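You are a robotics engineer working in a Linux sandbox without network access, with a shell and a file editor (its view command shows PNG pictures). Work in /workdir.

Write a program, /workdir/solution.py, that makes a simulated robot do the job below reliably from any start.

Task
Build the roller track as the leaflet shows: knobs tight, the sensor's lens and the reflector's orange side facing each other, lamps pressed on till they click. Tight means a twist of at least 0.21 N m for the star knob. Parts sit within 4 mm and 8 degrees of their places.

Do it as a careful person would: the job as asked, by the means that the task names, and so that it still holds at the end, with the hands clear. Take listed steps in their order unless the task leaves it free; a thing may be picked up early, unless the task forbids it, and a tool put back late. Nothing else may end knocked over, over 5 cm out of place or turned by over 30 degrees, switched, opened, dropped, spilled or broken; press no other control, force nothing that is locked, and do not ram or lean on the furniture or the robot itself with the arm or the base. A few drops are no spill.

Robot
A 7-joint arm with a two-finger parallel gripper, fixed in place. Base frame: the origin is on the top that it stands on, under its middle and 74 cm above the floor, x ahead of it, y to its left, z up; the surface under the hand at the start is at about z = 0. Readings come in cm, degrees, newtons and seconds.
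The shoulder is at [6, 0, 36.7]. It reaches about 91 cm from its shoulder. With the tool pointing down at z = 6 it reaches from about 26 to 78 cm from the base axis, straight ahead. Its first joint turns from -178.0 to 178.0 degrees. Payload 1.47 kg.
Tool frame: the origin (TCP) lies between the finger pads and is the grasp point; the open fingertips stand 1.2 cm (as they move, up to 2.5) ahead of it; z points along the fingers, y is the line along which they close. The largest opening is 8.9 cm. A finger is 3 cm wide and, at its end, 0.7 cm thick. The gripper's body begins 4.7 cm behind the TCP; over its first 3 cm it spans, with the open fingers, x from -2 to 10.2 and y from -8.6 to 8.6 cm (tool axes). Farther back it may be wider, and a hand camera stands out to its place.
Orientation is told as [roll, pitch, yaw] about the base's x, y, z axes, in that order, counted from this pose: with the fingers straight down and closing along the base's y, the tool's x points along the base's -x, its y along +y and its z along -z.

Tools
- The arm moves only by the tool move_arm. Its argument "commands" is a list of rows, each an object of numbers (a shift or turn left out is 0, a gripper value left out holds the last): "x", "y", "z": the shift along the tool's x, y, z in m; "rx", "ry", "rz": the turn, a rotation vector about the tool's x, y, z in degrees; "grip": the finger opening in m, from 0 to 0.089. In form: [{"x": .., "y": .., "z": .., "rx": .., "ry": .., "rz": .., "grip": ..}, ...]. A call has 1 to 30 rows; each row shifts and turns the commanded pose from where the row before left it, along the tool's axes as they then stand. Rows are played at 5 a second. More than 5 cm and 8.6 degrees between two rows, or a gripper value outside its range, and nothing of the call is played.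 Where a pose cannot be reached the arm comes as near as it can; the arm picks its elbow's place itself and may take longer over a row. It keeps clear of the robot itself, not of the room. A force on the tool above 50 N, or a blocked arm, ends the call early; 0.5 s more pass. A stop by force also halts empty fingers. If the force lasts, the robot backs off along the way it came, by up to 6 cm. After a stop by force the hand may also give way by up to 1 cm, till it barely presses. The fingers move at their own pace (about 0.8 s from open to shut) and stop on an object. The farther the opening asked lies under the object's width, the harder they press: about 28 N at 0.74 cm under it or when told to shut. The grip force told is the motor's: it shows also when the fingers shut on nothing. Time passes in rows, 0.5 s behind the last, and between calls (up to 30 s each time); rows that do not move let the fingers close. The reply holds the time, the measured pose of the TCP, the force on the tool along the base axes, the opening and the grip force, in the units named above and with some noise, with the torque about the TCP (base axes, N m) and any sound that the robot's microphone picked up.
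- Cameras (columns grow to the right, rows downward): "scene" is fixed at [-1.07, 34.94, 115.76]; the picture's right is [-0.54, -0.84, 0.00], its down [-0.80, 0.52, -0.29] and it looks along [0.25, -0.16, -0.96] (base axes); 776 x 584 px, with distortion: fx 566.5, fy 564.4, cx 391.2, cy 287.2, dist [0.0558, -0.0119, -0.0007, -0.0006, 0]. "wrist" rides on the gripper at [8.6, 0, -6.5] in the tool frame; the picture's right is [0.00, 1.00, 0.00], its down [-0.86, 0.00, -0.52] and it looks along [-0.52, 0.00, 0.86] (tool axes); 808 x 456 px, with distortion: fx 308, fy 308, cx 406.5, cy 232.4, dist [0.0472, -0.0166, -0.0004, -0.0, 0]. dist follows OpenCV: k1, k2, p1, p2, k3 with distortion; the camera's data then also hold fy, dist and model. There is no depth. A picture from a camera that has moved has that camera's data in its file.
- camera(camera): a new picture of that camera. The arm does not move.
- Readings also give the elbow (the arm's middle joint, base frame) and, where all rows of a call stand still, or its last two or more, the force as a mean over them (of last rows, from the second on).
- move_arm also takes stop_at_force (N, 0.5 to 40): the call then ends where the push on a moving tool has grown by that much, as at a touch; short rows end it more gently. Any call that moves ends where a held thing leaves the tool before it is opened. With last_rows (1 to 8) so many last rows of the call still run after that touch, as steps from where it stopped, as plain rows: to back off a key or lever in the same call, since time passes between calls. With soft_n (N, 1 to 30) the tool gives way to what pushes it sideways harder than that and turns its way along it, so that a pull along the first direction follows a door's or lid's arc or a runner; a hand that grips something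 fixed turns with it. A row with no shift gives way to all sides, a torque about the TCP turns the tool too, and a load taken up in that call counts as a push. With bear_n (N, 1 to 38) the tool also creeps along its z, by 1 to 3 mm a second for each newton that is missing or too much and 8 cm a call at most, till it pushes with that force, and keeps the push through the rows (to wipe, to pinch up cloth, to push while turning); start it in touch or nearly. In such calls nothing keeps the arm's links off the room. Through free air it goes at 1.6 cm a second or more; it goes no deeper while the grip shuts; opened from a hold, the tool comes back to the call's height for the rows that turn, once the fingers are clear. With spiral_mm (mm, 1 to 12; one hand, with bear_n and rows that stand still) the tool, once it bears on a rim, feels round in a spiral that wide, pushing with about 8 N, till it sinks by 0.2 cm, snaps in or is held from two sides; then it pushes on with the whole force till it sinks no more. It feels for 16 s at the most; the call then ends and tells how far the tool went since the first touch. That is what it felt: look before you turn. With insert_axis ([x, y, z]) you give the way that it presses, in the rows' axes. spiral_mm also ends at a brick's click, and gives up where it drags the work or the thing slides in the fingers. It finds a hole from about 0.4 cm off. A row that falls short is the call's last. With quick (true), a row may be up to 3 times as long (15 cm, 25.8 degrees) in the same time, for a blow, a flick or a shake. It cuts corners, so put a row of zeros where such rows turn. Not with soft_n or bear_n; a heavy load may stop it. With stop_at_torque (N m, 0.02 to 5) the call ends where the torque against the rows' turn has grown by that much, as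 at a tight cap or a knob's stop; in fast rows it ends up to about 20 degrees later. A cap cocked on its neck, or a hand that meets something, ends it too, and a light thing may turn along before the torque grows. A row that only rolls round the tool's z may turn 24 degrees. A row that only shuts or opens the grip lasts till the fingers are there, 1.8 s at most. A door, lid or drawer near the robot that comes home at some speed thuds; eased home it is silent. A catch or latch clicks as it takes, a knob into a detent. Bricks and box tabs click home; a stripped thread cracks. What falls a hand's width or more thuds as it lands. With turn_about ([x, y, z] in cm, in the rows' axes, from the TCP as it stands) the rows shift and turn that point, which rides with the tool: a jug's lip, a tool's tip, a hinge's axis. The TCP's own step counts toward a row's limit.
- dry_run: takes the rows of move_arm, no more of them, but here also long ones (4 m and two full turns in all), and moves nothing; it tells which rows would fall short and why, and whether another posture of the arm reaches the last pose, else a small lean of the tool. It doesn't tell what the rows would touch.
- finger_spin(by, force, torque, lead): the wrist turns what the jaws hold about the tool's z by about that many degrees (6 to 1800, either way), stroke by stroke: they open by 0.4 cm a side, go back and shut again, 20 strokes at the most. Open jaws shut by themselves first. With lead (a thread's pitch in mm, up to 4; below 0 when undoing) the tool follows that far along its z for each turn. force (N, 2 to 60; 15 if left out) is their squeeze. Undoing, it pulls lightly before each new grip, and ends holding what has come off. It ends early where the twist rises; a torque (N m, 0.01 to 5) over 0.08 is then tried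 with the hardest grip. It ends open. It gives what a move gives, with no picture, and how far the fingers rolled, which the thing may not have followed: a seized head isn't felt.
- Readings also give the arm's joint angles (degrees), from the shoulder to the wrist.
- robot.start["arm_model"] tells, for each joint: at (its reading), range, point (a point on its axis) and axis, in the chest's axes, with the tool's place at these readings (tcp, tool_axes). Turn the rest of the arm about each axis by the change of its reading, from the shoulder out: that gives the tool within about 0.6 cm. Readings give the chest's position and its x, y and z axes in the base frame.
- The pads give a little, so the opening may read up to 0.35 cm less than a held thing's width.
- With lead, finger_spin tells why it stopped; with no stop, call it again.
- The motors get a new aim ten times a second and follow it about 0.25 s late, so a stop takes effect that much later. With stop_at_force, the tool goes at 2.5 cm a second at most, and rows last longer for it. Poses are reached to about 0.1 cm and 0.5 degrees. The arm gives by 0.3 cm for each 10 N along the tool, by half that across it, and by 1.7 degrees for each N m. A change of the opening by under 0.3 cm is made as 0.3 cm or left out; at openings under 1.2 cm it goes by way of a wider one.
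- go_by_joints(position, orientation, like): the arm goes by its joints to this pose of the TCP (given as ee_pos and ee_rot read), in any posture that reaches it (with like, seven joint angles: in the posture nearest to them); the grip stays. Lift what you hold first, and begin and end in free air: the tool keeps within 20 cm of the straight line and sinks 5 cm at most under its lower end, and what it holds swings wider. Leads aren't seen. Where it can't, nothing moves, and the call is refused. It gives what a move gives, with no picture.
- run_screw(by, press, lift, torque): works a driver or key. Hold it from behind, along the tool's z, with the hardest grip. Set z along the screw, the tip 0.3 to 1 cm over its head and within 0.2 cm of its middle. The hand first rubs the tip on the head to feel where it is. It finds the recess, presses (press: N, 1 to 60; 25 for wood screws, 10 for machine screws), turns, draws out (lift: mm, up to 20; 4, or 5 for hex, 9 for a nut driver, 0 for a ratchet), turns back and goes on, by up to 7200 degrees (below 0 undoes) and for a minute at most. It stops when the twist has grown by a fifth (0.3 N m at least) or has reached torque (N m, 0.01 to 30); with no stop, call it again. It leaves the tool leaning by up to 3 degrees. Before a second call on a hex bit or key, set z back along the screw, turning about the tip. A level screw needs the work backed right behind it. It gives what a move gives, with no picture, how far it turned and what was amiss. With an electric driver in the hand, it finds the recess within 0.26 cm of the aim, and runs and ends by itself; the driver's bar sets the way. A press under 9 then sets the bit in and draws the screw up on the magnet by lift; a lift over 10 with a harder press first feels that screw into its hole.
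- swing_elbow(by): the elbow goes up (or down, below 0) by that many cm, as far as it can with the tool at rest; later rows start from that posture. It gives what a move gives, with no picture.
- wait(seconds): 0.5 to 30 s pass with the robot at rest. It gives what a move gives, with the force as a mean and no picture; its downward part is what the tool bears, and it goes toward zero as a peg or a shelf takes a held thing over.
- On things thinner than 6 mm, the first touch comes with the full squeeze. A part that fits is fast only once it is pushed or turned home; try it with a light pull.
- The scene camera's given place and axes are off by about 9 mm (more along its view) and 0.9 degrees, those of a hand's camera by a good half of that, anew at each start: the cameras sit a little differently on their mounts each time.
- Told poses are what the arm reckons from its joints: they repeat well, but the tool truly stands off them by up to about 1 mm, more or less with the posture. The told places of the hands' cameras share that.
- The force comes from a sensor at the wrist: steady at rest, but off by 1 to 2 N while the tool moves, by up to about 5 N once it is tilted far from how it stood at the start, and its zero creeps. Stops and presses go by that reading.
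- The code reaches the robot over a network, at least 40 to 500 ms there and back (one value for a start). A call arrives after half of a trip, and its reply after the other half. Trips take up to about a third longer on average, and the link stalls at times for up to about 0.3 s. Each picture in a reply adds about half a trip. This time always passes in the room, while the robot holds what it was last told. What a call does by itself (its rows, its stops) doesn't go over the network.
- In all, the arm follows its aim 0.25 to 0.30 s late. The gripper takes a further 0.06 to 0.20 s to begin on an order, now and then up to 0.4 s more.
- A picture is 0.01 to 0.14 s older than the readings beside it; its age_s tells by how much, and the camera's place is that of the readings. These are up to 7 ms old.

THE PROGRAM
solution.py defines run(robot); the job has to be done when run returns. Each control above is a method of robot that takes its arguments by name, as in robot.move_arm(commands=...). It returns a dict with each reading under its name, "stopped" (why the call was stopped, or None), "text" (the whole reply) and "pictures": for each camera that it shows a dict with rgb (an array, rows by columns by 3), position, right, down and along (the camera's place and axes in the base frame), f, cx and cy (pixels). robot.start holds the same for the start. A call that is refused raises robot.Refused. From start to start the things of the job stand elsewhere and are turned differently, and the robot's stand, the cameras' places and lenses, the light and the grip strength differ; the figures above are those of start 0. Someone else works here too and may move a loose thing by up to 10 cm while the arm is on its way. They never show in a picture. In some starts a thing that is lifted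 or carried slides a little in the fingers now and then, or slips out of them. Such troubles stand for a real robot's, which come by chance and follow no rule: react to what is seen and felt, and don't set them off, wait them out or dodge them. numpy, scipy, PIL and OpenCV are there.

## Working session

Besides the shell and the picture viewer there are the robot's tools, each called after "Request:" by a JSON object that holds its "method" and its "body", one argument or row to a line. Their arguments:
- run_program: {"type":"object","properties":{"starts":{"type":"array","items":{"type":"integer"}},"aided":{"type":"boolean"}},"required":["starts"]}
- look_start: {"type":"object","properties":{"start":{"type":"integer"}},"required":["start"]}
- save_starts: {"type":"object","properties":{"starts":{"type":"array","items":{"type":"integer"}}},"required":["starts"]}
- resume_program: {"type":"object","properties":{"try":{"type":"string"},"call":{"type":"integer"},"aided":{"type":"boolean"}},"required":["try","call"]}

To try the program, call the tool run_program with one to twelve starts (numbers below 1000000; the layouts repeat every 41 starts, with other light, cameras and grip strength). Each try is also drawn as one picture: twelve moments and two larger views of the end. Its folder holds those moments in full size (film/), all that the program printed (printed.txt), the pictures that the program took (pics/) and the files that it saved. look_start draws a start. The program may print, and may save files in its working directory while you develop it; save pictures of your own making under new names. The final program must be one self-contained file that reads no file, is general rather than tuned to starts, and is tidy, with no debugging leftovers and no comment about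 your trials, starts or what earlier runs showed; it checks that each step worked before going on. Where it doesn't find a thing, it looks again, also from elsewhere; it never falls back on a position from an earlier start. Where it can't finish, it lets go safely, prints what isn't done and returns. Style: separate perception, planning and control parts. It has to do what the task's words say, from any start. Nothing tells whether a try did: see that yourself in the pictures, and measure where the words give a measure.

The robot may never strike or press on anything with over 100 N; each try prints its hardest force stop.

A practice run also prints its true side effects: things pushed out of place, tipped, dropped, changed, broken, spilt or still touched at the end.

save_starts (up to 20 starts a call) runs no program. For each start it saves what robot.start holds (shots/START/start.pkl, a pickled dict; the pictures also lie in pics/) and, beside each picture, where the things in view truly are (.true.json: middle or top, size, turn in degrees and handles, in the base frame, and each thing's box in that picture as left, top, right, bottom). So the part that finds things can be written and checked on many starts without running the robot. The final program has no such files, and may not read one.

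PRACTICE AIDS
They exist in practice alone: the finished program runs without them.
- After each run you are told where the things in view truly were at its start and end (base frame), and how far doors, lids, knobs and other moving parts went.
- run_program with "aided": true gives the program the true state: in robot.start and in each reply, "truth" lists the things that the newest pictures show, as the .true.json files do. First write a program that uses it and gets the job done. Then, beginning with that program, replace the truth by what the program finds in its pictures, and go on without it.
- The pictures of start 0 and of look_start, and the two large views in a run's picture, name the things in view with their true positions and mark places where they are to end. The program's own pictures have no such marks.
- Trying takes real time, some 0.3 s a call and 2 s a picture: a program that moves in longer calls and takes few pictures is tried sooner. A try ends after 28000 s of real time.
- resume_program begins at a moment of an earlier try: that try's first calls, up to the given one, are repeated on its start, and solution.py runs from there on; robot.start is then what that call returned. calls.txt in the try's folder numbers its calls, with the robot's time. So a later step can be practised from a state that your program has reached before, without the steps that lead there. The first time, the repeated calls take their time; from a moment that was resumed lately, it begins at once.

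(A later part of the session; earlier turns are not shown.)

```bash
cd /workdir && cat src/i_grips.py
```

```text
# ======================================================================================
# Planning: grips, and the stations where parts are taken and left
# ======================================================================================

Grip = collections.namedtuple('Grip', 'tool point width cost')
Station = collections.namedtuple('Station', 'cost place tool opening empty loaded empty_joints loaded_joints')
Move = collections.namedtuple('Move', 'part grip pick drop step')
Prod = collections.namedtuple('Prod', 'tool cost run_up longest on_top')
Shove = collections.namedtuple('Shove', 'part pick place on_top')

HOVER = 9.0
LEAST_GAP, AMPLE_GAP = 0.05, 0.45
SLIGHT_TILTS, ALL_TILTS = (0, -12, 12, -25, 25, -40, 40), range(-180, 180, 10)
# Where on the pads the pinched point may lie (the tool's x and z), and the cost of that.
PAD_SPOTS = [(0, 1.0, 0), (0, 1.75, 0.3), (-0.8, 1.4, 0.5), (0.8, 1.4, 0.5), (-0.8, 1.75, 1.5), (0.8, 1.75, 1.5),
             (-1.2, 2.15, 3.5), (1.2, 2.15, 3.5)]
PALM_CORNERS = np.array([(x, y, z) for y in (-1, 1) for x, y, z in
                         ((10.9, 1.4 * y, -6.3), (10.9, 1.4 * y, -10), (2.8, 5.2 * y, -4.7), (-2, 5.2 * y, -4.7))])


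def pinches(kind):
    """Where a part can be pinched: point, closing line, way of the fingers, width and cost."""
    if kind in (STEEL_ROLLER, BRAKE_ROLLER):
        return [((0, 0, at), X, Y, 2.5, 0) for at in (0, -2, 2, -4, 4, -5.5, 5.5, -6.5, 6.5)]
    if kind is END_STOP:
        return ([((0, at, height), X, -Z, 0.4, cost) for at in (0, -2.5, 2.5) for height, cost in ((0.5, 0), (2.2, 1))]
                + [((-0.03, at, 0), Z, X, 7.0, 4) for at in (0, -3, 3)])
    if kind is RAIL:
        return ([((2.1, at, height), X, -Z, 0.3, cost) for at in (0, -3, 3, -5.5, 5.5, -8, 8, -11, 11)
                 for height, cost in ((1.4, 0), (1.8, 1.5))] + [((-0.3, at, 0.15), Z, X, 0.3, 4) for at in (0, -5.5, 5.5)])
    if kind is KNOB:
        return [((0, 0, 3.25), X, -Z, 3.0, 0), ((0, 0, 1.1), X, -Z, 1.62, 1.5), ((0, 0, 1.93), Z, X, 3.87, 4)]
    if kind in (SENSOR, REFLECTOR):
        return [(((kind.middle @ line) * line + 6.5 * Z), line, -Z, kind.size @ line, cost)
                for line, cost in ((Y, 0), (X, 0.5))] + [((0, 0, 3.2), line, -Z, 0.96, 3) for line in (X, Y)]
    return [((0, 0, 2.2), X, -Z, 3.7, 0)]


@functools.lru_cache(maxsize=None)
def grips(kind):
    """All ways to hold a kind of part. A rail is best held off its middle, where the camera sees a hole."""
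    found = []
    for (point, line, way, width, cost), side, tilt, (x, z, spot_cost) in itertools.product(
            pinches(kind), (1, -1), SLIGHT_TILTS if kind.bar else ALL_TILTS, PAD_SPOTS):
        if kind.round and not kind.bar and (tilt if line is Z else side < 0):
            continue
        axes = np.c_[np.cross(side * line, way), side * line, way] @ spin(1, tilt)
        tool = pose(point - axes @ (x, 0, z), axes)
        hand = np.r_[finger_skin(round(width + 0.15, 1), 0.5), PALM_SKIN]
        if kind.shape.distance(apply(tool, hand), 0.5).min() > 0:
            lever = (kind.middle - point) @ axes[:, 0] + (5.5 if kind is RAIL else 0)
            found.append(Grip(tool, np.array(point, float), width, cost + spot_cost + (lever / 2.8) ** 2 * bool(kind.bar)))
    return found


@functools.lru_cache(maxsize=None)
def hand_corners(width):
    """A few points of the hand, opened to go about a width, for a first quick test of the room."""
    opening = round(max(width + 0.75, 1.4), 1)
    return np.r_[finger_shapes(opening)[:6].skin(1.7)[0], PALM_CORNERS]


@functools.lru_cache(maxsize=None)
def upper_hand(width):
    """Points of the knuckles and the palm, which the arm keeps well off its own pedestal."""
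    return np.r_[finger_shapes(round(width + 1.8, 1))[6:].skin(1.2)[0], PALM_SKIN]


def track_before(kind):
    """What will have been fitted by the time that the last part of a kind is due."""
    last = max(i for i, step in enumerate(STEPS) if step.kind is kind)
    return union([step.kind.shape.at(step.place) for step in STEPS[:last]])


def suits(grip, step):
    """Whether a grip can do a step's fixing: turning and pressing need the tool on the part's axis."""
    if step.fixing == 'laid':
        return True
    return np.hypot(*grip.tool[:2, 3]) < 0.05 and (step.fixing == 'clicked' or grip.tool[2, 3] > 4.8)


def ways_out(kind, place, room):
    """Ways to lift a part clear, as lists of motions: straight up, else first a little up and aside."""
    points = apply(place, kind.points)
    slack = min(room.gaps(points).min(), 0) - 0.12
    up = [pose(height * Z) for height in np.arange(0.3, HOVER, 0.5)]
    if room.swept(up, points).min() > slack:
        return [[np.eye(4), pose(HOVER * Z)]]
    hub, extent, chance = pose(apply(place, kind.middle)), kind.size.max(), np.random.default_rng(0)
    sidesteps = np.c_[chance.normal(0, 1, (4000, 2)) * chance.choice((1.5, 4, 0.4 * extent), (4000, 1)),
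                      chance.choice((0, 0, 8, 30), 4000) * chance.normal(0, 1, 4000), chance.choice((0.4, 1, 1.7, 2.4), 4000)]
    sidesteps = sidesteps[np.argsort(length(sidesteps * (1, 1, extent / 110, 1)))]
    found = []
    for batch in np.split(sidesteps, 40):
        ends = np.array([hub @ flat_pose(*sidestep) @ inverse(hub) for sidestep in batch])
        for height in (0, 2, 4, 1, 3, 5, 7):
            ends = ends[room.swept(pose(height * Z) @ ends, points, 0.5) > 0.3] if len(ends) else ends
        for end in ends:
            way = [np.eye(4), pose(end[2, 3] * Z), end, shifted(end, HOVER * Z)]
            poses = [step @ inverse(hub) for step in along([motion @ hub for motion in way], 0.4)]
            if all(apart(end @ hub, other[2] @ hub)[0] > 1.5 for other in found) and room.swept(poses, points, 0.5).min() > slack:
                found.append(way)
        if len(found) >= 5:
            break
    return found[:5]


def fingertips(axes):
    """Points of the shut fingers' ends, turned to some axes, and the middle of the lowest ones' underside."""
    tips = finger_skin(0.0, 0.5) @ axes.T
    lowest = tips[:, 2].min()
    return tips[tips[:, 2] < lowest + 2.5], np.r_[tips[tips[:, 2] < lowest + 0.6, :2].mean(0), lowest]


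def prods_from_behind(part, way):
    """Ways to hold the shut fingers just behind a part that is to be pushed in a direction."""
    solid = part.solid()
    foot, top = solid.bounds[0][:, 2].min(), solid.bounds[1][:, 2].max()
    reach = ((part.middle() - apply(part.pose, part.kind.points)) @ way).max()
    backs = np.arange(reach + 4, max(reach - 4, 0), -0.2)
    for yaw, tilt, roll in itertools.product(range(0, 360, 45), (0, -20, 20, -40, 40), (0, -20, 20)):
        axes = pointing(heading(way) + yaw, tilt, roll)
        tips, end = fingertips(axes)
        for raised, aside in itertools.product((0, 1), (0,) if yaw % 90 else (0, -0.7, 0.7, -1.4, 1.4)):
            origin = np.r_[part.middle()[:2], min(top - 0.9, foot + 2.4) if raised else foot + 0.4]
            origin += aside * np.cross(Z, way) - end
            gaps = solid.distance(origin - backs[:, None, None] * way + tips, 0.7).min(1)
            start, contact = backs[np.argmax(gaps < 0.5)] + 0.2, backs[np.argmax(gaps < -0.12)]
            if gaps.min() < -0.12 and start - contact < 2.5:
                cost = 2 * raised + abs(aside) + (0.5, 4, 0, 4)[yaw // 45 % 4] + (tilt / 22) ** 2 + (roll / 20) ** 2
                yield Prod(pose(origin - start * way, axes), cost, start - contact, np.inf, False)


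def prods_from_above(part, way):
    """Ways to set the shut fingertips on a lying part, to drag it along or to roll it by a short stroke."""
    kind, solid, heights = part.kind, part.solid(), np.arange(14, 0, -0.1)
    rolls = kind.round and abs(part.pose[:3, 2] @ way) < 0.7
    spots = (0, -5, 5) if kind.bar else (0,) if abs(part.pose[2, 2]) < 0.5 else ()
    for yaw, roll, at, back in itertools.product((0, 180), (0, -15, 15, -30, 30), spots, (1.1, 0.3) if rolls else (0,)):
        axes = pointing(heading(way) + yaw, 0, roll)
        tips, end = fingertips(axes)
        origin = (part.middle() + at * part.pose[:3, kind.size.argmax()] - back * way - end) * (1, 1, 0)
        gaps = solid.distance(origin + heights[:, None, None] * Z + tips, 0.7).min(1)
        cost = 1.5 + abs(at) / 4 + (roll / 20) ** 2 + rolls * (1.1 - back)
        yield Prod(pose(origin + heights[np.argmax(gaps < 0.5)] * Z, axes), cost, 0.5 + 3 * rolls,
                   2 * (back + 1.1) if rolls else np.inf, True)


class Site:
    """One end of a move: the poses that the part may have there, and the room about them."""

    def __init__(self, kind, places, costs, obstacles, failures, ways=None, lean=62):
        self.kind, self.room, self.failures, self.lean = kind, Room(obstacles), failures, lean
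        self.places = (np.array(places)[:, None] @ kind.alike).reshape(-1, 4, 4)
        self.costs = np.repeat(costs, len(kind.alike))
        self.ways = [[np.eye(4), pose(HOVER * Z)]] if ways is None else ways

    def prospects(self, grip):
        """A lower bound on the cost of each pose with a grip; endless where the hand would meet the bench."""
        tools = self.places @ grip.tool
        lean, roll = np.degrees([np.arccos(np.clip(-tools[:, 2, 2], -1, 1)), np.arcsin(np.clip(tools[:, 2, 1], -1, 1))])
        tips = [(x, y * (grip.width / 2 + 0.65), hand_tip(grip.width)) for x in (-1.55, 1.55) for y in (-1, 1)]
        above = [(tools[:, 2, :3] @ np.transpose(points)).min(1) + tools[:, 2, 3] for points in (tips, PALM_CORNERS)]
        costs = self.costs + (lean / 22) ** 2 + (roll / 20) ** 2 + 0.5 * (1 - (tools[:, :2, 0] * unit(tools[:, :2, 3])).sum(1))
        return np.where((lean < self.lean) & (above[0] > 0.1) & (above[1] > 0.8), costs + self.shunned(tools), np.inf)

    def shunned(self, tools):
        """The added cost of poses like those at which something has failed; the fingers may have changed sides."""
        costs = 0.0
        for failure in self.failures:
            agree = (tools[..., :3, :3] * failure[:3, :3]).sum(-2)
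            costs += 5 * ramp(length(tools[..., :3, 3] - failure[:3, 3]), 4.5, 1.0) * (np.abs(agree).min(-1) > 0.96)
        return costs

    def best_station(self, grip, bound=np.inf, near=None):
        prospects, best = self.prospects(grip), None
        order = np.argsort(prospects)[:70]
        order = order[prospects[order] + 1.0 < bound]
        if len(order):
            order = order[self.room.swept(self.places[order] @ grip.tool, hand_corners(grip.width), 0.5) > LEAST_GAP]
        for i in order:
            if not prospects[i] + 1.0 < bound:
                break
            station = self.station(self.places[i], grip, prospects[i], bound, near)
            if station:
                best, bound = station, station.cost
        return best

    def any_station(self):
        """Some place and way to take the part here, or None."""
        options = sorted(grips(self.kind), key=lambda grip: grip.cost + self.prospects(grip).min()) if self.ways else []
        return next(filter(None, map(self.best_station, options)), None)

    def station(self, place, grip, cost, bound=np.inf, near=None):
        tool = place @ grip.tool
        if self.room.hand_gap([tool], grip.width) < LEAST_GAP:
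            return None
        cost += 8 * ramp(PEDESTAL.distance(apply(tool, upper_hand(grip.width)), 3.0).min(), 2.2, -0.5)
        options = [(joints, effort / 3) for joints, effort in easy_postures(tool, near) if cost + effort / 3 < bound]
        if not options:
            return None
        gap, opening, empty = self.empty_way(place, tool, grip.width)
        ways = ([motion @ tool for motion in way] for way in self.ways if gap > LEAST_GAP)
        loaded = next((way for way in ways if self.room.hand_gap(along(way), grip.width) > LEAST_GAP), None)
        cost += (max(AMPLE_GAP - gap, 0) / 0.17) ** 2
        for joints, effort in options:
            if loaded and cost + effort < bound:
                passed = [slide(joints, way[1:]) for way in (empty, loaded)]
                if all(postures_ is not None and self.room.limb_gaps(postures_).min() > 1 for postures_ in passed):
                    return Station(cost + effort, place, tool, opening, empty, loaded, passed[0][-1], passed[1][-1])
        return None

    def empty_way(self, place, tool, width):
        """The roomiest way for the open hand away from a part: its least gap, the opening and the poses."""
        room, back = Room(self.room.obstacles + self.kind.shape.at(place)), -tool[:3, 2]
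        ways = [[back * HOVER]] if back[2] > 0.999 else [[back * HOVER], [Z * HOVER], [back * 3.5, back * 3.5 + Z * 7]]
        best = (-np.inf, None, None)
        for opening in sorted({max(width + spare, 1.4) for spare in (1.8, 1.2, 0.75)}, reverse=True) if width else [0.0]:
            there = min(room.hand_gap([tool], opening), AMPLE_GAP)
            for way in ways:
                if there > max(best[0], LEAST_GAP) + 0.02:
                    path = [tool] + [shifted(tool, by) for by in way]
                    if room.hand_gap(path[-1:], opening) < 0.95:
                        path.append(shifted(path[-1], 5 * Z))
                    gap = min(room.hand_gap(along(path), opening), AMPLE_GAP)
                    best = (gap, opening, path) if gap > best[0] else best
        return best


class Planner:
    """Chooses the next move toward a step: the fitting itself, a regrip on the bench, or making room."""

    def __init__(self, scene):
        self.scene = scene
        self.failures = []

    def source(self, part, *without, extra=None):
        obstacles = self.scene.obstacles(part, *without)
        obstacles = obstacles if extra is None else obstacles + extra
        return Site(part.kind, [part.pose], [0.0], obstacles, self.failures, ways_out(part.kind, part.pose, Room(obstacles)))

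    def destination(self, part, step, *without):
        return Site(step.kind, [self.scene.frame @ step.place], [0.0], self.scene.obstacles(part, *without), self.failures,
                    lean=step.lean)

    def racking(self, part):
        """A site for the end stop: its own slot, or leaning in a roller's slot, for which a grip by its edges will do."""
        rack, obstacles = self.scene.rack, self.scene.obstacles(part)
        leaning = [rack @ pose((x, 0, RACK_AXLE - 0.2), spin(2, turn)) @ pose((-0.12, 0, 0), spin(1, 30)) @ pose(3.5 * Z)
                   for x in RACK_SLOTS for turn in (0, 180)]
        places = np.array(rack_places(END_STOP, rack) + leaning)
        free = (Room(obstacles).swept(places, END_STOP.points) > -0.1) & (length(places[:, :3, 3] - part.middle()) > 1.5)
        return Site(END_STOP, places, np.where(free, 0.0, np.inf), obstacles, self.failures)

    def can_be_righted(self, kind, place, obstacles):
        """Whether the hand can easily lean over the top end of a part that lies on its side, and take it."""
        site = Site(kind, [place], [0.0], obstacles, self.failures)
        tool = pose(apply(place, kind.middle) + 1.5 * Z, pointing(heading(-place[:3, 2]), 45))
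        leaning = (grip for grip in grips(kind) if 35 < angle_between(grip.tool[:3, 2], -Z) < 55 and grip.cost < 2)
        return (site.room.swept([tool], PALM_SKIN, 3.0)[0] > 2.5 and posture(tool)[1] < 5
                and any(site.best_station(grip, 11) for grip in leaning))

    def parking(self, part, rests):
        """A site on the bare bench, in easy reach and well away from other things."""
        kind, frame = part.kind, self.scene.frame
        if kind is END_STOP:
            return self.racking(part)
        obstacles, plot = self.scene.obstacles(part), Plot(frame, *BENCH)
        cells = plot.cells[::2, ::2]
        taken = (obstacles + TRACK.at(frame)).distance(apply(frame, cells[:, :, None] + np.outer((0.5, 7.0), Z)), 0.8) < 0.7
        free = np.minimum(ndimage.distance_transform_edt(~taken.any(2)), 2 * (BENCH - np.abs(cells[..., :2])).min(2) - 3)
        turns = np.array([turned(2, yaw) @ rest for rest in rests
                          for yaw in range(0, 360, 360 if kind.round and abs(rest[2, 2]) > 0.9 else 30)])
        places = np.repeat(turns[None], cells[::3, ::3, 0].size, 0)
        places[..., :3, 3] += cells[::3, ::3].reshape(-1, 1, 3)
        places = places.reshape(-1, 4, 4)
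        points = places[:, None, :3, 3] + kind.points[::len(kind.points) // 24] @ np.swapaxes(places[:, :3, :3], 1, 2)
        free = ndimage.map_coordinates(free, np.moveaxis(points[..., :2] + BENCH, -1, 0), order=1).min(1)
        places = frame @ places
        costs = ((length(places[:, :2, 3]) - 48) / 11) ** 2 + length(places[:, :3, 3] - part.middle()) / 25
        costs = np.where(free > 2.5, costs + (np.maximum(9 - free, 0) / 2.5) ** 2, np.inf)
        best = np.argsort(costs)[:600]
        if not kind.bar and abs(rests[0][2, 2]) < 0.1:
            best = itertools.islice((i for i in best if self.can_be_righted(kind, places[i], obstacles)), 40)
        best = list(itertools.islice(best, 10 if len(turns) == 1 else 70))
        return Site(kind, places[best], costs[best] - costs[best].min(initial=99), obstacles, self.failures)

    def transfer(self, part, source, target, step=None):
        """The cheapest move of a part between two sites, or None."""
        options = [(grip, source.prospects(grip).min()) for grip in grips(part.kind) if step is None or suits(grip, step)]
        options = [(grip, here, target.prospects(grip).min()) for grip, here in options if here < np.inf and source.ways]
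        best, bound = None, np.inf
        for grip, here, there in sorted(options, key=lambda option: option[0].cost + option[1] + option[2]):
            if not grip.cost + here + there + 2.0 < bound:
                break
            pick = source.best_station(grip, bound - grip.cost - there)
            drop = pick and target.best_station(grip, bound - grip.cost - pick.cost)
            if drop:
                best, bound = Move(part, grip, pick, drop, step), grip.cost + pick.cost + drop.cost
        if best and abs(best.pick.loaded_joints[4] - best.drop.loaded_joints[4]) > 100:
            alike = source.best_station(best.grip, best.pick.cost + 3, best.drop.loaded_joints)
            best = best._replace(pick=alike or best.pick)
        return best

    def put_aside(self, part, source=None):
        """A move of a part to the bare bench: upright if it can be, else on its side, else as it is.

        A rail that lies on its wall is stood on its edge, from where it tips upright.
        """
        source, rests = source or self.source(part), part.kind.rests
        choices = [rests[:1]] if part.kind.bar else [rests[:1], rests[1:-1], rests[-1:]]
        if part.kind is RAIL:
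            choices.append([RAIL.resting(spin(1, 45))])
        return next(filter(None, (self.transfer(part, source, self.parking(part, choice)) for choice in choices)), None)

    def next_move(self, step):
        scene, goal = self.scene, apply(self.scene.frame, step.place[:3, 3])
        parts = sorted(scene.loose(step.kind), key=lambda part: length(part.middle() - goal) - 10 * part.score
                       - 100 * (not step.kind.bar and part.pose[2, 2] > 0.9))
        sources = {}
        for part in parts:
            sources[part] = self.source(part)
            move = self.transfer(part, sources[part], self.destination(part, step), step)
            if move:
                return move
        moves = itertools.chain((self.put_aside(part, sources[part]) for part in parts),
                                (self.make_room(part) for part in parts))
        return next(filter(None, moves), None)

    def make_room(self, part):
        """A move toward a part that cannot be picked: a neighbour is taken away, or the part is pushed."""
        points = apply(part.pose, part.kind.points)
        gaps = {other: other.solid().distance(points, 12.0).min() for other in self.scene.loose()
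                if other is not part and other.kind is not END_STOP}
        near = sorted((other for other in gaps if gaps[other] < 11), key=gaps.get)
        hemmed = near and self.source(part, *near).any_station()
        decisive = (other for other in near if hemmed and self.source(part, other).any_station())
        moves = itertools.chain(map(self.put_aside, decisive), map(self.shove, [part]), map(self.put_aside, near))
        return next(filter(None, moves), None)

    def shove(self, part):
        """A push with the shut fingers to where a part can be picked, else to where it has most room; or None."""
        kind, obstacles = part.kind, self.scene.obstacles(part)
        room, points = Room(obstacles), apply(part.pose, kind.points)
        slack = min(room.gaps(points).min(), 0) - 0.45
        lengthwise = heading(part.pose[:3, kind.size.argmax()])
        options = []
        for turn in (0, -8, 8, 90, 172, 180, 188, 270) if kind.bar else range(0, 360, 30):
            way = spin(2, lengthwise + turn) @ X
            gaps = room.swept([pose(far * way) for far in np.arange(0.5, 10.1, 0.5)], points)
            free = 0.5 * np.append(gaps > slack, False).argmin()
            prods = [*prods_from_behind(part, way), *prods_from_above(part, way)] if free >= 1.5 else []
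            prods = sorted((prod for prod in prods if room.hand_gap([prod.tool], 0.0) > LEAST_GAP), key=lambda prod: prod.cost)
            for far in {min(far, free) for far in (3, 6, 10)}:
                pushes = filter(None, (self.push(part, obstacles, way, far, prod) for prod in prods))
                move = min(itertools.islice(pushes, 4), key=lambda push: push.pick.cost, default=None)
                if move:
                    spare = obstacles.distance(apply(move.place, kind.points[::5]) + 4 * Z, 6.0).mean()
                    remote = max(abs(length(move.place[:2, 3]) - 48) - 15, 0)
                    options.append((move.pick.cost / 4 + far / 10 + remote / 4 - spare, move))
        moves = [move for _, move in sorted(options, key=lambda option: option[0])]
        return next((move for move in moves[:10] if self.source(Part(kind, move.place, 0), part).any_station()),
                    moves[0] if moves else None)

    def push(self, part, obstacles, way, far, prod):
        """The shove that moves a part so far with the fingers held in a given way, if the hand can make it."""
        end = pose(min(far + prod.run_up, prod.longest) * way)
        back = shifted(end, 0.8 * (Z if prod.on_top else -way))
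        site = Site(part.kind, [part.pose], [0.0], obstacles, self.failures, [[np.eye(4), end, back, shifted(back, HOVER * Z)]])
        grip = Grip(inverse(part.pose) @ prod.tool, None, 0.0, prod.cost)
        station = site.station(part.pose, grip, prod.cost + site.shunned(prod.tool))
        return station and Shove(part, station, shifted(part.pose, far * way), prod.on_top)

    def in_the_way(self, part):
        """Whether the growing track would cover a loose part or shut it in."""
        track, points = track_before(part.kind).at(self.scene.frame), apply(part.pose, part.kind.points)
        local = np.abs(apply(inverse(self.scene.frame), points)[:, :2])
        if (local < (9.0, 20.5)).all(1).mean() > 0.2 or TRACK.at(self.scene.frame).distance(points).min() < 0.3:
            return True
        return (local < (19.0, 26.0)).all(1).any() and not self.source(part, *self.scene.loose(), extra=track).any_station()

    def clearing_move(self, step):
        """A move that frees the frame of a loose part, if one is needed and can be made; at best it does the step."""
        for part in self.scene.loose():
            if not part.clear and self.in_the_way(part):
                source = self.source(part)
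                fitting = part.kind is step.kind and self.transfer(part, source, self.destination(part, step), step)
                move = fitting or self.put_aside(part, source) or self.make_room(part)
                if move:
                    return move
            part.clear = True
        return None

    def regrip(self, part, step):
        """A move that takes a part where it sits in the track, to fix it there."""
        site = Site(part.kind, [part.pose], [0.0], self.scene.obstacles(part), self.failures, [[np.eye(4)] * 2], step.lean)
        return self.transfer(part, site, site, step)

    def set_down(self, part, grip):
        """A move that puts a held part on the bare bench, or None. The grip may be a little off the known ones."""
        known = min(grips(part.kind), key=lambda other: np.dot(apart(other.tool, grip.tool), (1, 0.1)))
        sites = (self.parking(part, [rest]) for rest in part.kind.rests)
        drop = next(filter(None, (site.best_station(grip) or site.best_station(known) for site in sites)), None)
        return drop and Move(part, grip, None, drop, None)
```

```bash
cd /workdir && cat src/f_scene.py src/k_arm.py src/a_head.py
```

```text
# ======================================================================================
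# Perception: what is known to be where
# ======================================================================================

RESTING = stiffness_of((1, 1, 0.06), (1, 1, 10))


class Part:
    def __init__(self, kind, place, score):
        self.kind, self.pose, self.score = kind, place, score
        self.step = None
        self.front_known = kind.mark is None
        self.verified = self.trusted = self.clear = False

    def solid(self):
        return self.kind.shape.at(self.pose)

    def middle(self):
        return apply(self.pose, self.kind.middle)


def facing(kind, place, views):
    """The pose turned about the stem so that the mark is where the views show it, and whether they leave no doubt."""
    front = (kind.paints == kind.mark) & (kind.normals[:, 0] > 0.9)
    options = [place @ turned(2, turn) for turn in range(0, 360, 90 if kind is SENSOR else 180)]
    votes = np.zeros(len(options))
    for (i, option), view in itertools.product(enumerate(options), views):
        points = apply(option, kind.points[front])
        weight, like = view.testimony(points, kind.mark)
        votes[i] += np.mean(weight * ramp(unit(view.eye - points) @ option[:3, 0], 0.1, 0.5) * (like - 0.35))
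    second, first = np.sort(votes)[-2:]
    return options[votes.argmax()], first - second > 0.15


def misfit(step, place, frame):
    """How far (cm, degrees) a part's pose is from its place in the track."""
    kind, goal = step.kind, frame @ step.place
    far = length(apply(place, kind.middle) - apply(goal, kind.middle))
    if kind.round:
        turn = angle_between(place[:3, 2], goal[:3, 2])
        return far, min(turn, 180 - turn) if kind.bar else turn
    return far, min(apart(place, goal @ turn)[1] for turn in kind.alike)


def sits(step, place, frame):
    far, turn = misfit(step, place, frame)
    return far < 0.35 and turn < 6


def recorded(records, kind, place, reach):
    """How many of some records, each a kind and a spot, are about a part with this pose."""
    return sum(other is kind and length(spot - apply(place, kind.middle)) < reach for other, spot in records)


class Scene:
    """The frame, the furniture and the parts, as the pictures have shown them.

    Blanks record where a closer look found nothing. Doubts record where one view did not bear a part out;
    a part that is then found there again is trusted.
    """

    def __init__(self, frame):
        self.frame = frame
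        self.backdrop = self.furniture = FRAME.at(frame) + PEDESTAL
        self.rack = None
        self.parts = []
        self.blanks, self.doubts = [], []

    def solid(self, *without):
        return union([self.furniture] + [part.solid() for part in self.parts if part not in without])

    def obstacles(self, *without):
        return self.solid(*without) + WALL.at(self.frame)

    def loose(self, kind=None):
        return [part for part in self.parts if part.step is None and kind in (None, part.kind)]

    def fitted(self, step):
        return next((part for part in self.parts if part.step is step), None)

    def missing(self, kind):
        return kind.count - sum(part.kind is kind for part in self.parts)

    def prepare(self, views, *without):
        fitted = [part.solid() for part in self.parts if part.step and part not in without]
        for view in views:
            view.learn_backdrop(union([self.backdrop] + fitted))

    def find_furniture(self, views):
        self.backdrop = union([FRAME.at(self.frame), PEDESTAL, LEAFLET.at(find_leaflet(self.frame, views))])
        self.prepare(views)
        plot = Plot(self.frame, *(BENCH - 2))
        wood = plot.evidence(views, WOOD, 1.0)
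        laden = ndimage.grey_closing(np.maximum(wood, plot.evidence(views, ORANGE, 1.8)), 9)
        rack = find_holder(RACK, 18, 9.45, laden, plot, views, self.backdrop, END_STOP)
        self.rack = rack if self.rack is None or apart(rack, self.rack)[0] > 3 else self.rack
        wood *= RACK.at(self.rack).distance(plot.points(0.5)) > 2
        board = find_holder(BOARD, 15, 5.5, wood, plot, views, self.backdrop)
        self.furniture = union([self.backdrop, RACK.at(self.rack), BOARD.at(board)])

    def search(self, views, forgotten, spot=None, guesses=resting_guesses):
        """Drops some parts, then looks for all that are missing: closely about a spot, or on the whole bench."""
        self.parts = [part for part in self.parts if part not in forgotten]
        self.prepare(views)
        plot = Plot(self.frame, *(BENCH - 2)) if spot is None else Plot(pose(spot * (1, 1, 0)), 30, 30)

        def former(kind, place):
            middle = apply(place, kind.middle)
            return [old for old in forgotten if old.kind is kind and length(old.middle() - middle) < 0.6]

        def credible(kind, place, score):
            """A spot that was found blank once needs strong evidence; if it keeps coming up, it is believed."""
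            blanks = recorded(self.blanks, kind, place, 3)
            if blanks > 1 or any(old.verified for old in former(kind, place)):
                return score > DOUBTFUL
            return score > (SURE if blanks else DOUBTFUL if spot is None else LIKELY)

        for kind in filter(self.missing, KINDS):
            hints = [part.pose for part in forgotten if part.kind is kind] + rack_places(kind, self.rack)
            hints += [self.frame @ step.place for step in STEPS if step.kind is kind]
            for place, score in find_parts(kind, self.missing(kind), plot, views, self.solid(), hints, guesses, credible):
                part = Part(kind, place, score)
                if not part.front_known:
                    self.make_out(part, views, next((old.pose for old in former(kind, place) if old.front_known), None))
                close = spot is not None and length(part.middle() - spot) < 15
                part.verified = close or (part.score > SURE and part.front_known)
                part.trusted = recorded(self.doubts, kind, part.pose, 0.4) > 0
                self.parts.append(part)

    def find_anew(self, parts, views, spot):
        """Looks for some parts about a spot, at rest or else tumbled anyhow; tells whether they were found."""
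        if parts:
            self.search(views, parts, spot)
        if any(self.missing(part.kind) for part in parts):
            self.search(views, [], spot, tumbled_guesses)
        return not any(self.missing(part.kind) for part in parts)

    def displaced(self, views):
        """The fitted parts that close and clear views do not show in their places; a tight knob stays where it is."""
        found = []
        for part in (part for part in self.parts if part.step and part.step.fixing != 'screwed'):
            good = [view for view in views if length(view.eye - part.middle()) < 31 and self.exposure(part, view) > 0.65]
            if len(good) > 2:
                self.prepare(good, part)
                front, sure = facing(part.kind, part.pose, good) if part.kind.mark else (part.pose, False)
                part.pose = front if sure else part.pose
                (_, there), (place, nearby) = (judged(part.kind, part.pose, good, self.solid(part), stiffness, (4, 3, 2))
                                               for stiffness in (stiffness_of(0.05, 0.3), loose(part.kind, part.pose)))
                moved = there < 0.6 * nearby and not sits(part.step, place, self.frame)
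                if nearby < 0.28 or moved or not sits(part.step, part.pose, self.frame):
                    found.append(part)
        return found

    def make_out(self, part, views, former_pose):
        """Settles which way a newly found part faces: as the views show, else as it did before."""
        place, sure = facing(part.kind, part.pose, views)
        part.front_known = sure or former_pose is not None
        part.pose, part.score = judged(part.kind, former_pose if part.front_known and not sure else place,
                                       nearest_views(views, part.middle(), 5), self.solid(part), RESTING, (3, 2, 2))

    def exposure(self, part, view):
        """The share of a part's near side that a view can show."""
        points = apply(part.pose, part.kind.points)
        points = points[((view.eye - points) * (part.kind.normals @ part.pose[:3, :3].T)).sum(1) > 0][::2]
        depth = (self.solid(part) + view.fingers()).cast(view.eye, unit(points - view.eye))[0]
        return np.mean(view.shows(view.project(points)) & (depth > length(points - view.eye) - 0.3))

    def refitted(self, part, view):
        """A resting part's pose and score by one close view."""
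        fits = [judged(part.kind, part.pose, [view], self.solid(part), RESTING, reaches)
                for reaches in ((4, 3, 2, 2), (12, 8, 5, 3, 2, 2))]
        return fits[0] if fits[0][1] > fits[1][1] - 0.05 else fits[1]

    def strays(self, view, target):
        """The loose parts about a target that a view does not show where they were."""
        near = [part for part in self.loose() if part is not target and not part.trusted
                and part.solid().distance(target.middle()[None], 20)[0] < 16 and self.exposure(part, view) > 0.6]
        return [part for part in near if self.refitted(part, view)[1] < 0.2]

    def held_pose(self, part, grip, view):
        """Where a view shows the part in the fingers: the tool's pose in the part's axes, and a score.

        The end stop is seen edge on, so it is taken to have swung only if that is plain to see.
        """
        start, axes = view.tool @ inverse(grip.tool), view.tool[:3, :3]
        fits = [fit(part.kind.shape, start, [view], self.solid(part), stiffness_of((0.6, 0.04, 0.4), (0.7, swing, 0.7), axes),
                    reaches, 4.0, grip.point)
                for swing, reaches in ((0.4 if part.kind is END_STOP else 8, (5, 3, 2, 2)), (8, (28, 18, 12, 8, 5, 3, 2, 2)))]
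        place, score = fits[0] if fits[0][1] > fits[1][1] - 0.05 else fits[1]
        return inverse(place) @ view.tool, score

    def frame_near(self, step, views, held):
        """The frame's pose as close views have it about a step's place; this takes out the arm's own error."""
        others = union([part.solid() for part in self.parts if part.step] + [held])
        place, score = fit(FRAME, self.frame, views, others, stiffness_of((0.15, 0.15, 0.05), (0.1, 0.1, 0.15)),
                           (5, 3, 2, 2), 4.0, step.place[:3, 3])
        return place if score > 0.2 else self.frame


# ======================================================================================
# Control: the arm, its fingers and its camera
# ======================================================================================

class Setback(Exception):
    """Something did not go as planned; the job looks again at a spot or the parts in doubt, and goes on from there."""

    def __init__(self, what, doubtful=(), spot=None):
        super().__init__(what)
        self.doubtful, self.spot = list(doubtful), doubtful[0].middle() if doubtful else spot


class Arm:
    def __init__(self, robot):
        self.robot = robot
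        self.camera = Camera()
        self.latched = False
        self.take(robot.start)
        self.seat = inverse(self.tool) @ View(self.picture(), self.camera).told

    def take(self, reply, aim=None):
        """Keeps a reply's readings. Rows count from the commanded pose, which aim keeps track of."""
        self.reply = reply
        self.tool = pose(reply['ee_pos'], Rotation.from_euler('xyz', reply['ee_rot'], degrees=True).as_matrix() @ DOWN)
        self.joints = np.array(reply['joint angles'], float)
        self.force = np.array(reply['wrist_force'], float)
        self.opening = reply['width']
        self.stopped = reply['stopped']
        for sound in re.findall('snap|click|pop', ' '.join(re.findall(r'heard:.*', reply['text']))):
            self.latched = sound != 'pop'
        far, turn = (np.inf, np.inf) if aim is None or self.stopped else apart(aim, self.tool)
        self.aim = nudged(aim, 0.4 * difference(aim, self.tool)) if far < 0.3 and turn < 1.2 else self.tool

    def rows(self, poses):
        rows = []
        for before, after in zip([self.aim] + poses, poses):
            step = inverse(before) @ after
            values = np.r_[step[:3, 3] / 100, Rotation.from_matrix(step[:3, :3]).as_rotvec(degrees=True)]
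            rows.append(dict(zip(('x', 'y', 'z', 'rx', 'ry', 'rz'), values.tolist())))
        return rows

    def follow(self, path, pace=4.5, **options):
        """Moves straight from pose to pose, pace cm a row at most; tells whether it arrived."""
        poses = []
        for before, after in zip([self.aim] + path, path):
            poses += between(before, after, pace, 8.0)
        for first in range(0, len(poses), 30):
            batch = poses[first:first + 30]
            far, turn = apart(self.aim, batch[0])
            if far > 4.95 or turn > 8.5:
                return False
            self.take(self.robot.move_arm(commands=self.rows(batch), **options), batch[-1])
            if self.stopped:
                return False
        far, turn = apart(self.tool, path[-1])
        return far < 0.5 and turn < 2.5

    def jump(self, tool, joints):
        """Goes by the joints to a pose; tells whether it arrived."""
        angles = Rotation.from_matrix(tool[:3, :3] @ DOWN).as_euler('xyz', degrees=True)
        try:
            self.take(self.robot.go_by_joints(position=tool[:3, 3].tolist(), orientation=angles.tolist(),
                                              like=joints.tolist()), tool)
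        except self.robot.Refused:
            return False
        return not self.stopped and apart(self.tool, tool)[0] < 1.0

    def grip(self, opening):
        self.take(self.robot.move_arm(commands=[{'grip': float(np.clip(opening, 0, WIDE)) / 100}]), self.aim)

    def picture(self):
        return self.robot.camera(camera='wrist')['pictures']['wrist']

    def look(self):
        view = View(self.picture(), self.camera, opening=self.opening)
        view.tool = view.told @ inverse(self.seat)
        return view

    def feel(self, spiral):
        """Bears down lightly and feels round for the way in."""
        down = (-self.aim[2, :3]).tolist()
        self.take(self.robot.move_arm(commands=[{}, {}], bear_n=10, spiral_mm=spiral, insert_axis=down))

    def push(self, force):
        """Pushes along the fingers with a force, giving way to the sides."""
        self.take(self.robot.move_arm(commands=[{}] * 10, bear_n=force, soft_n=3))

    def screw(self, by, torque, lead):
        """Turns what the fingers hold; tells whether the torque was reached."""
        self.take(self.robot.finger_spin(by=by, force=20, torque=torque, lead=lead))
        return 'rose to the torque' in self.reply['text']
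"""Builds the roller track that the leaflet shows.

Parts of this file: geometry and the shapes of the kit; perception (pictures to poses);
planning (grips, views and free paths); control (the arm); the job itself.
Lengths are in cm. A pose is a 4 x 4 matrix in the robot's base frame.
"""
import collections
import contextlib
import functools
import itertools
import re

import cv2
import numpy as np
from scipy import ndimage
from scipy.sparse.csgraph import dijkstra
from scipy.spatial.transform import Rotation
```

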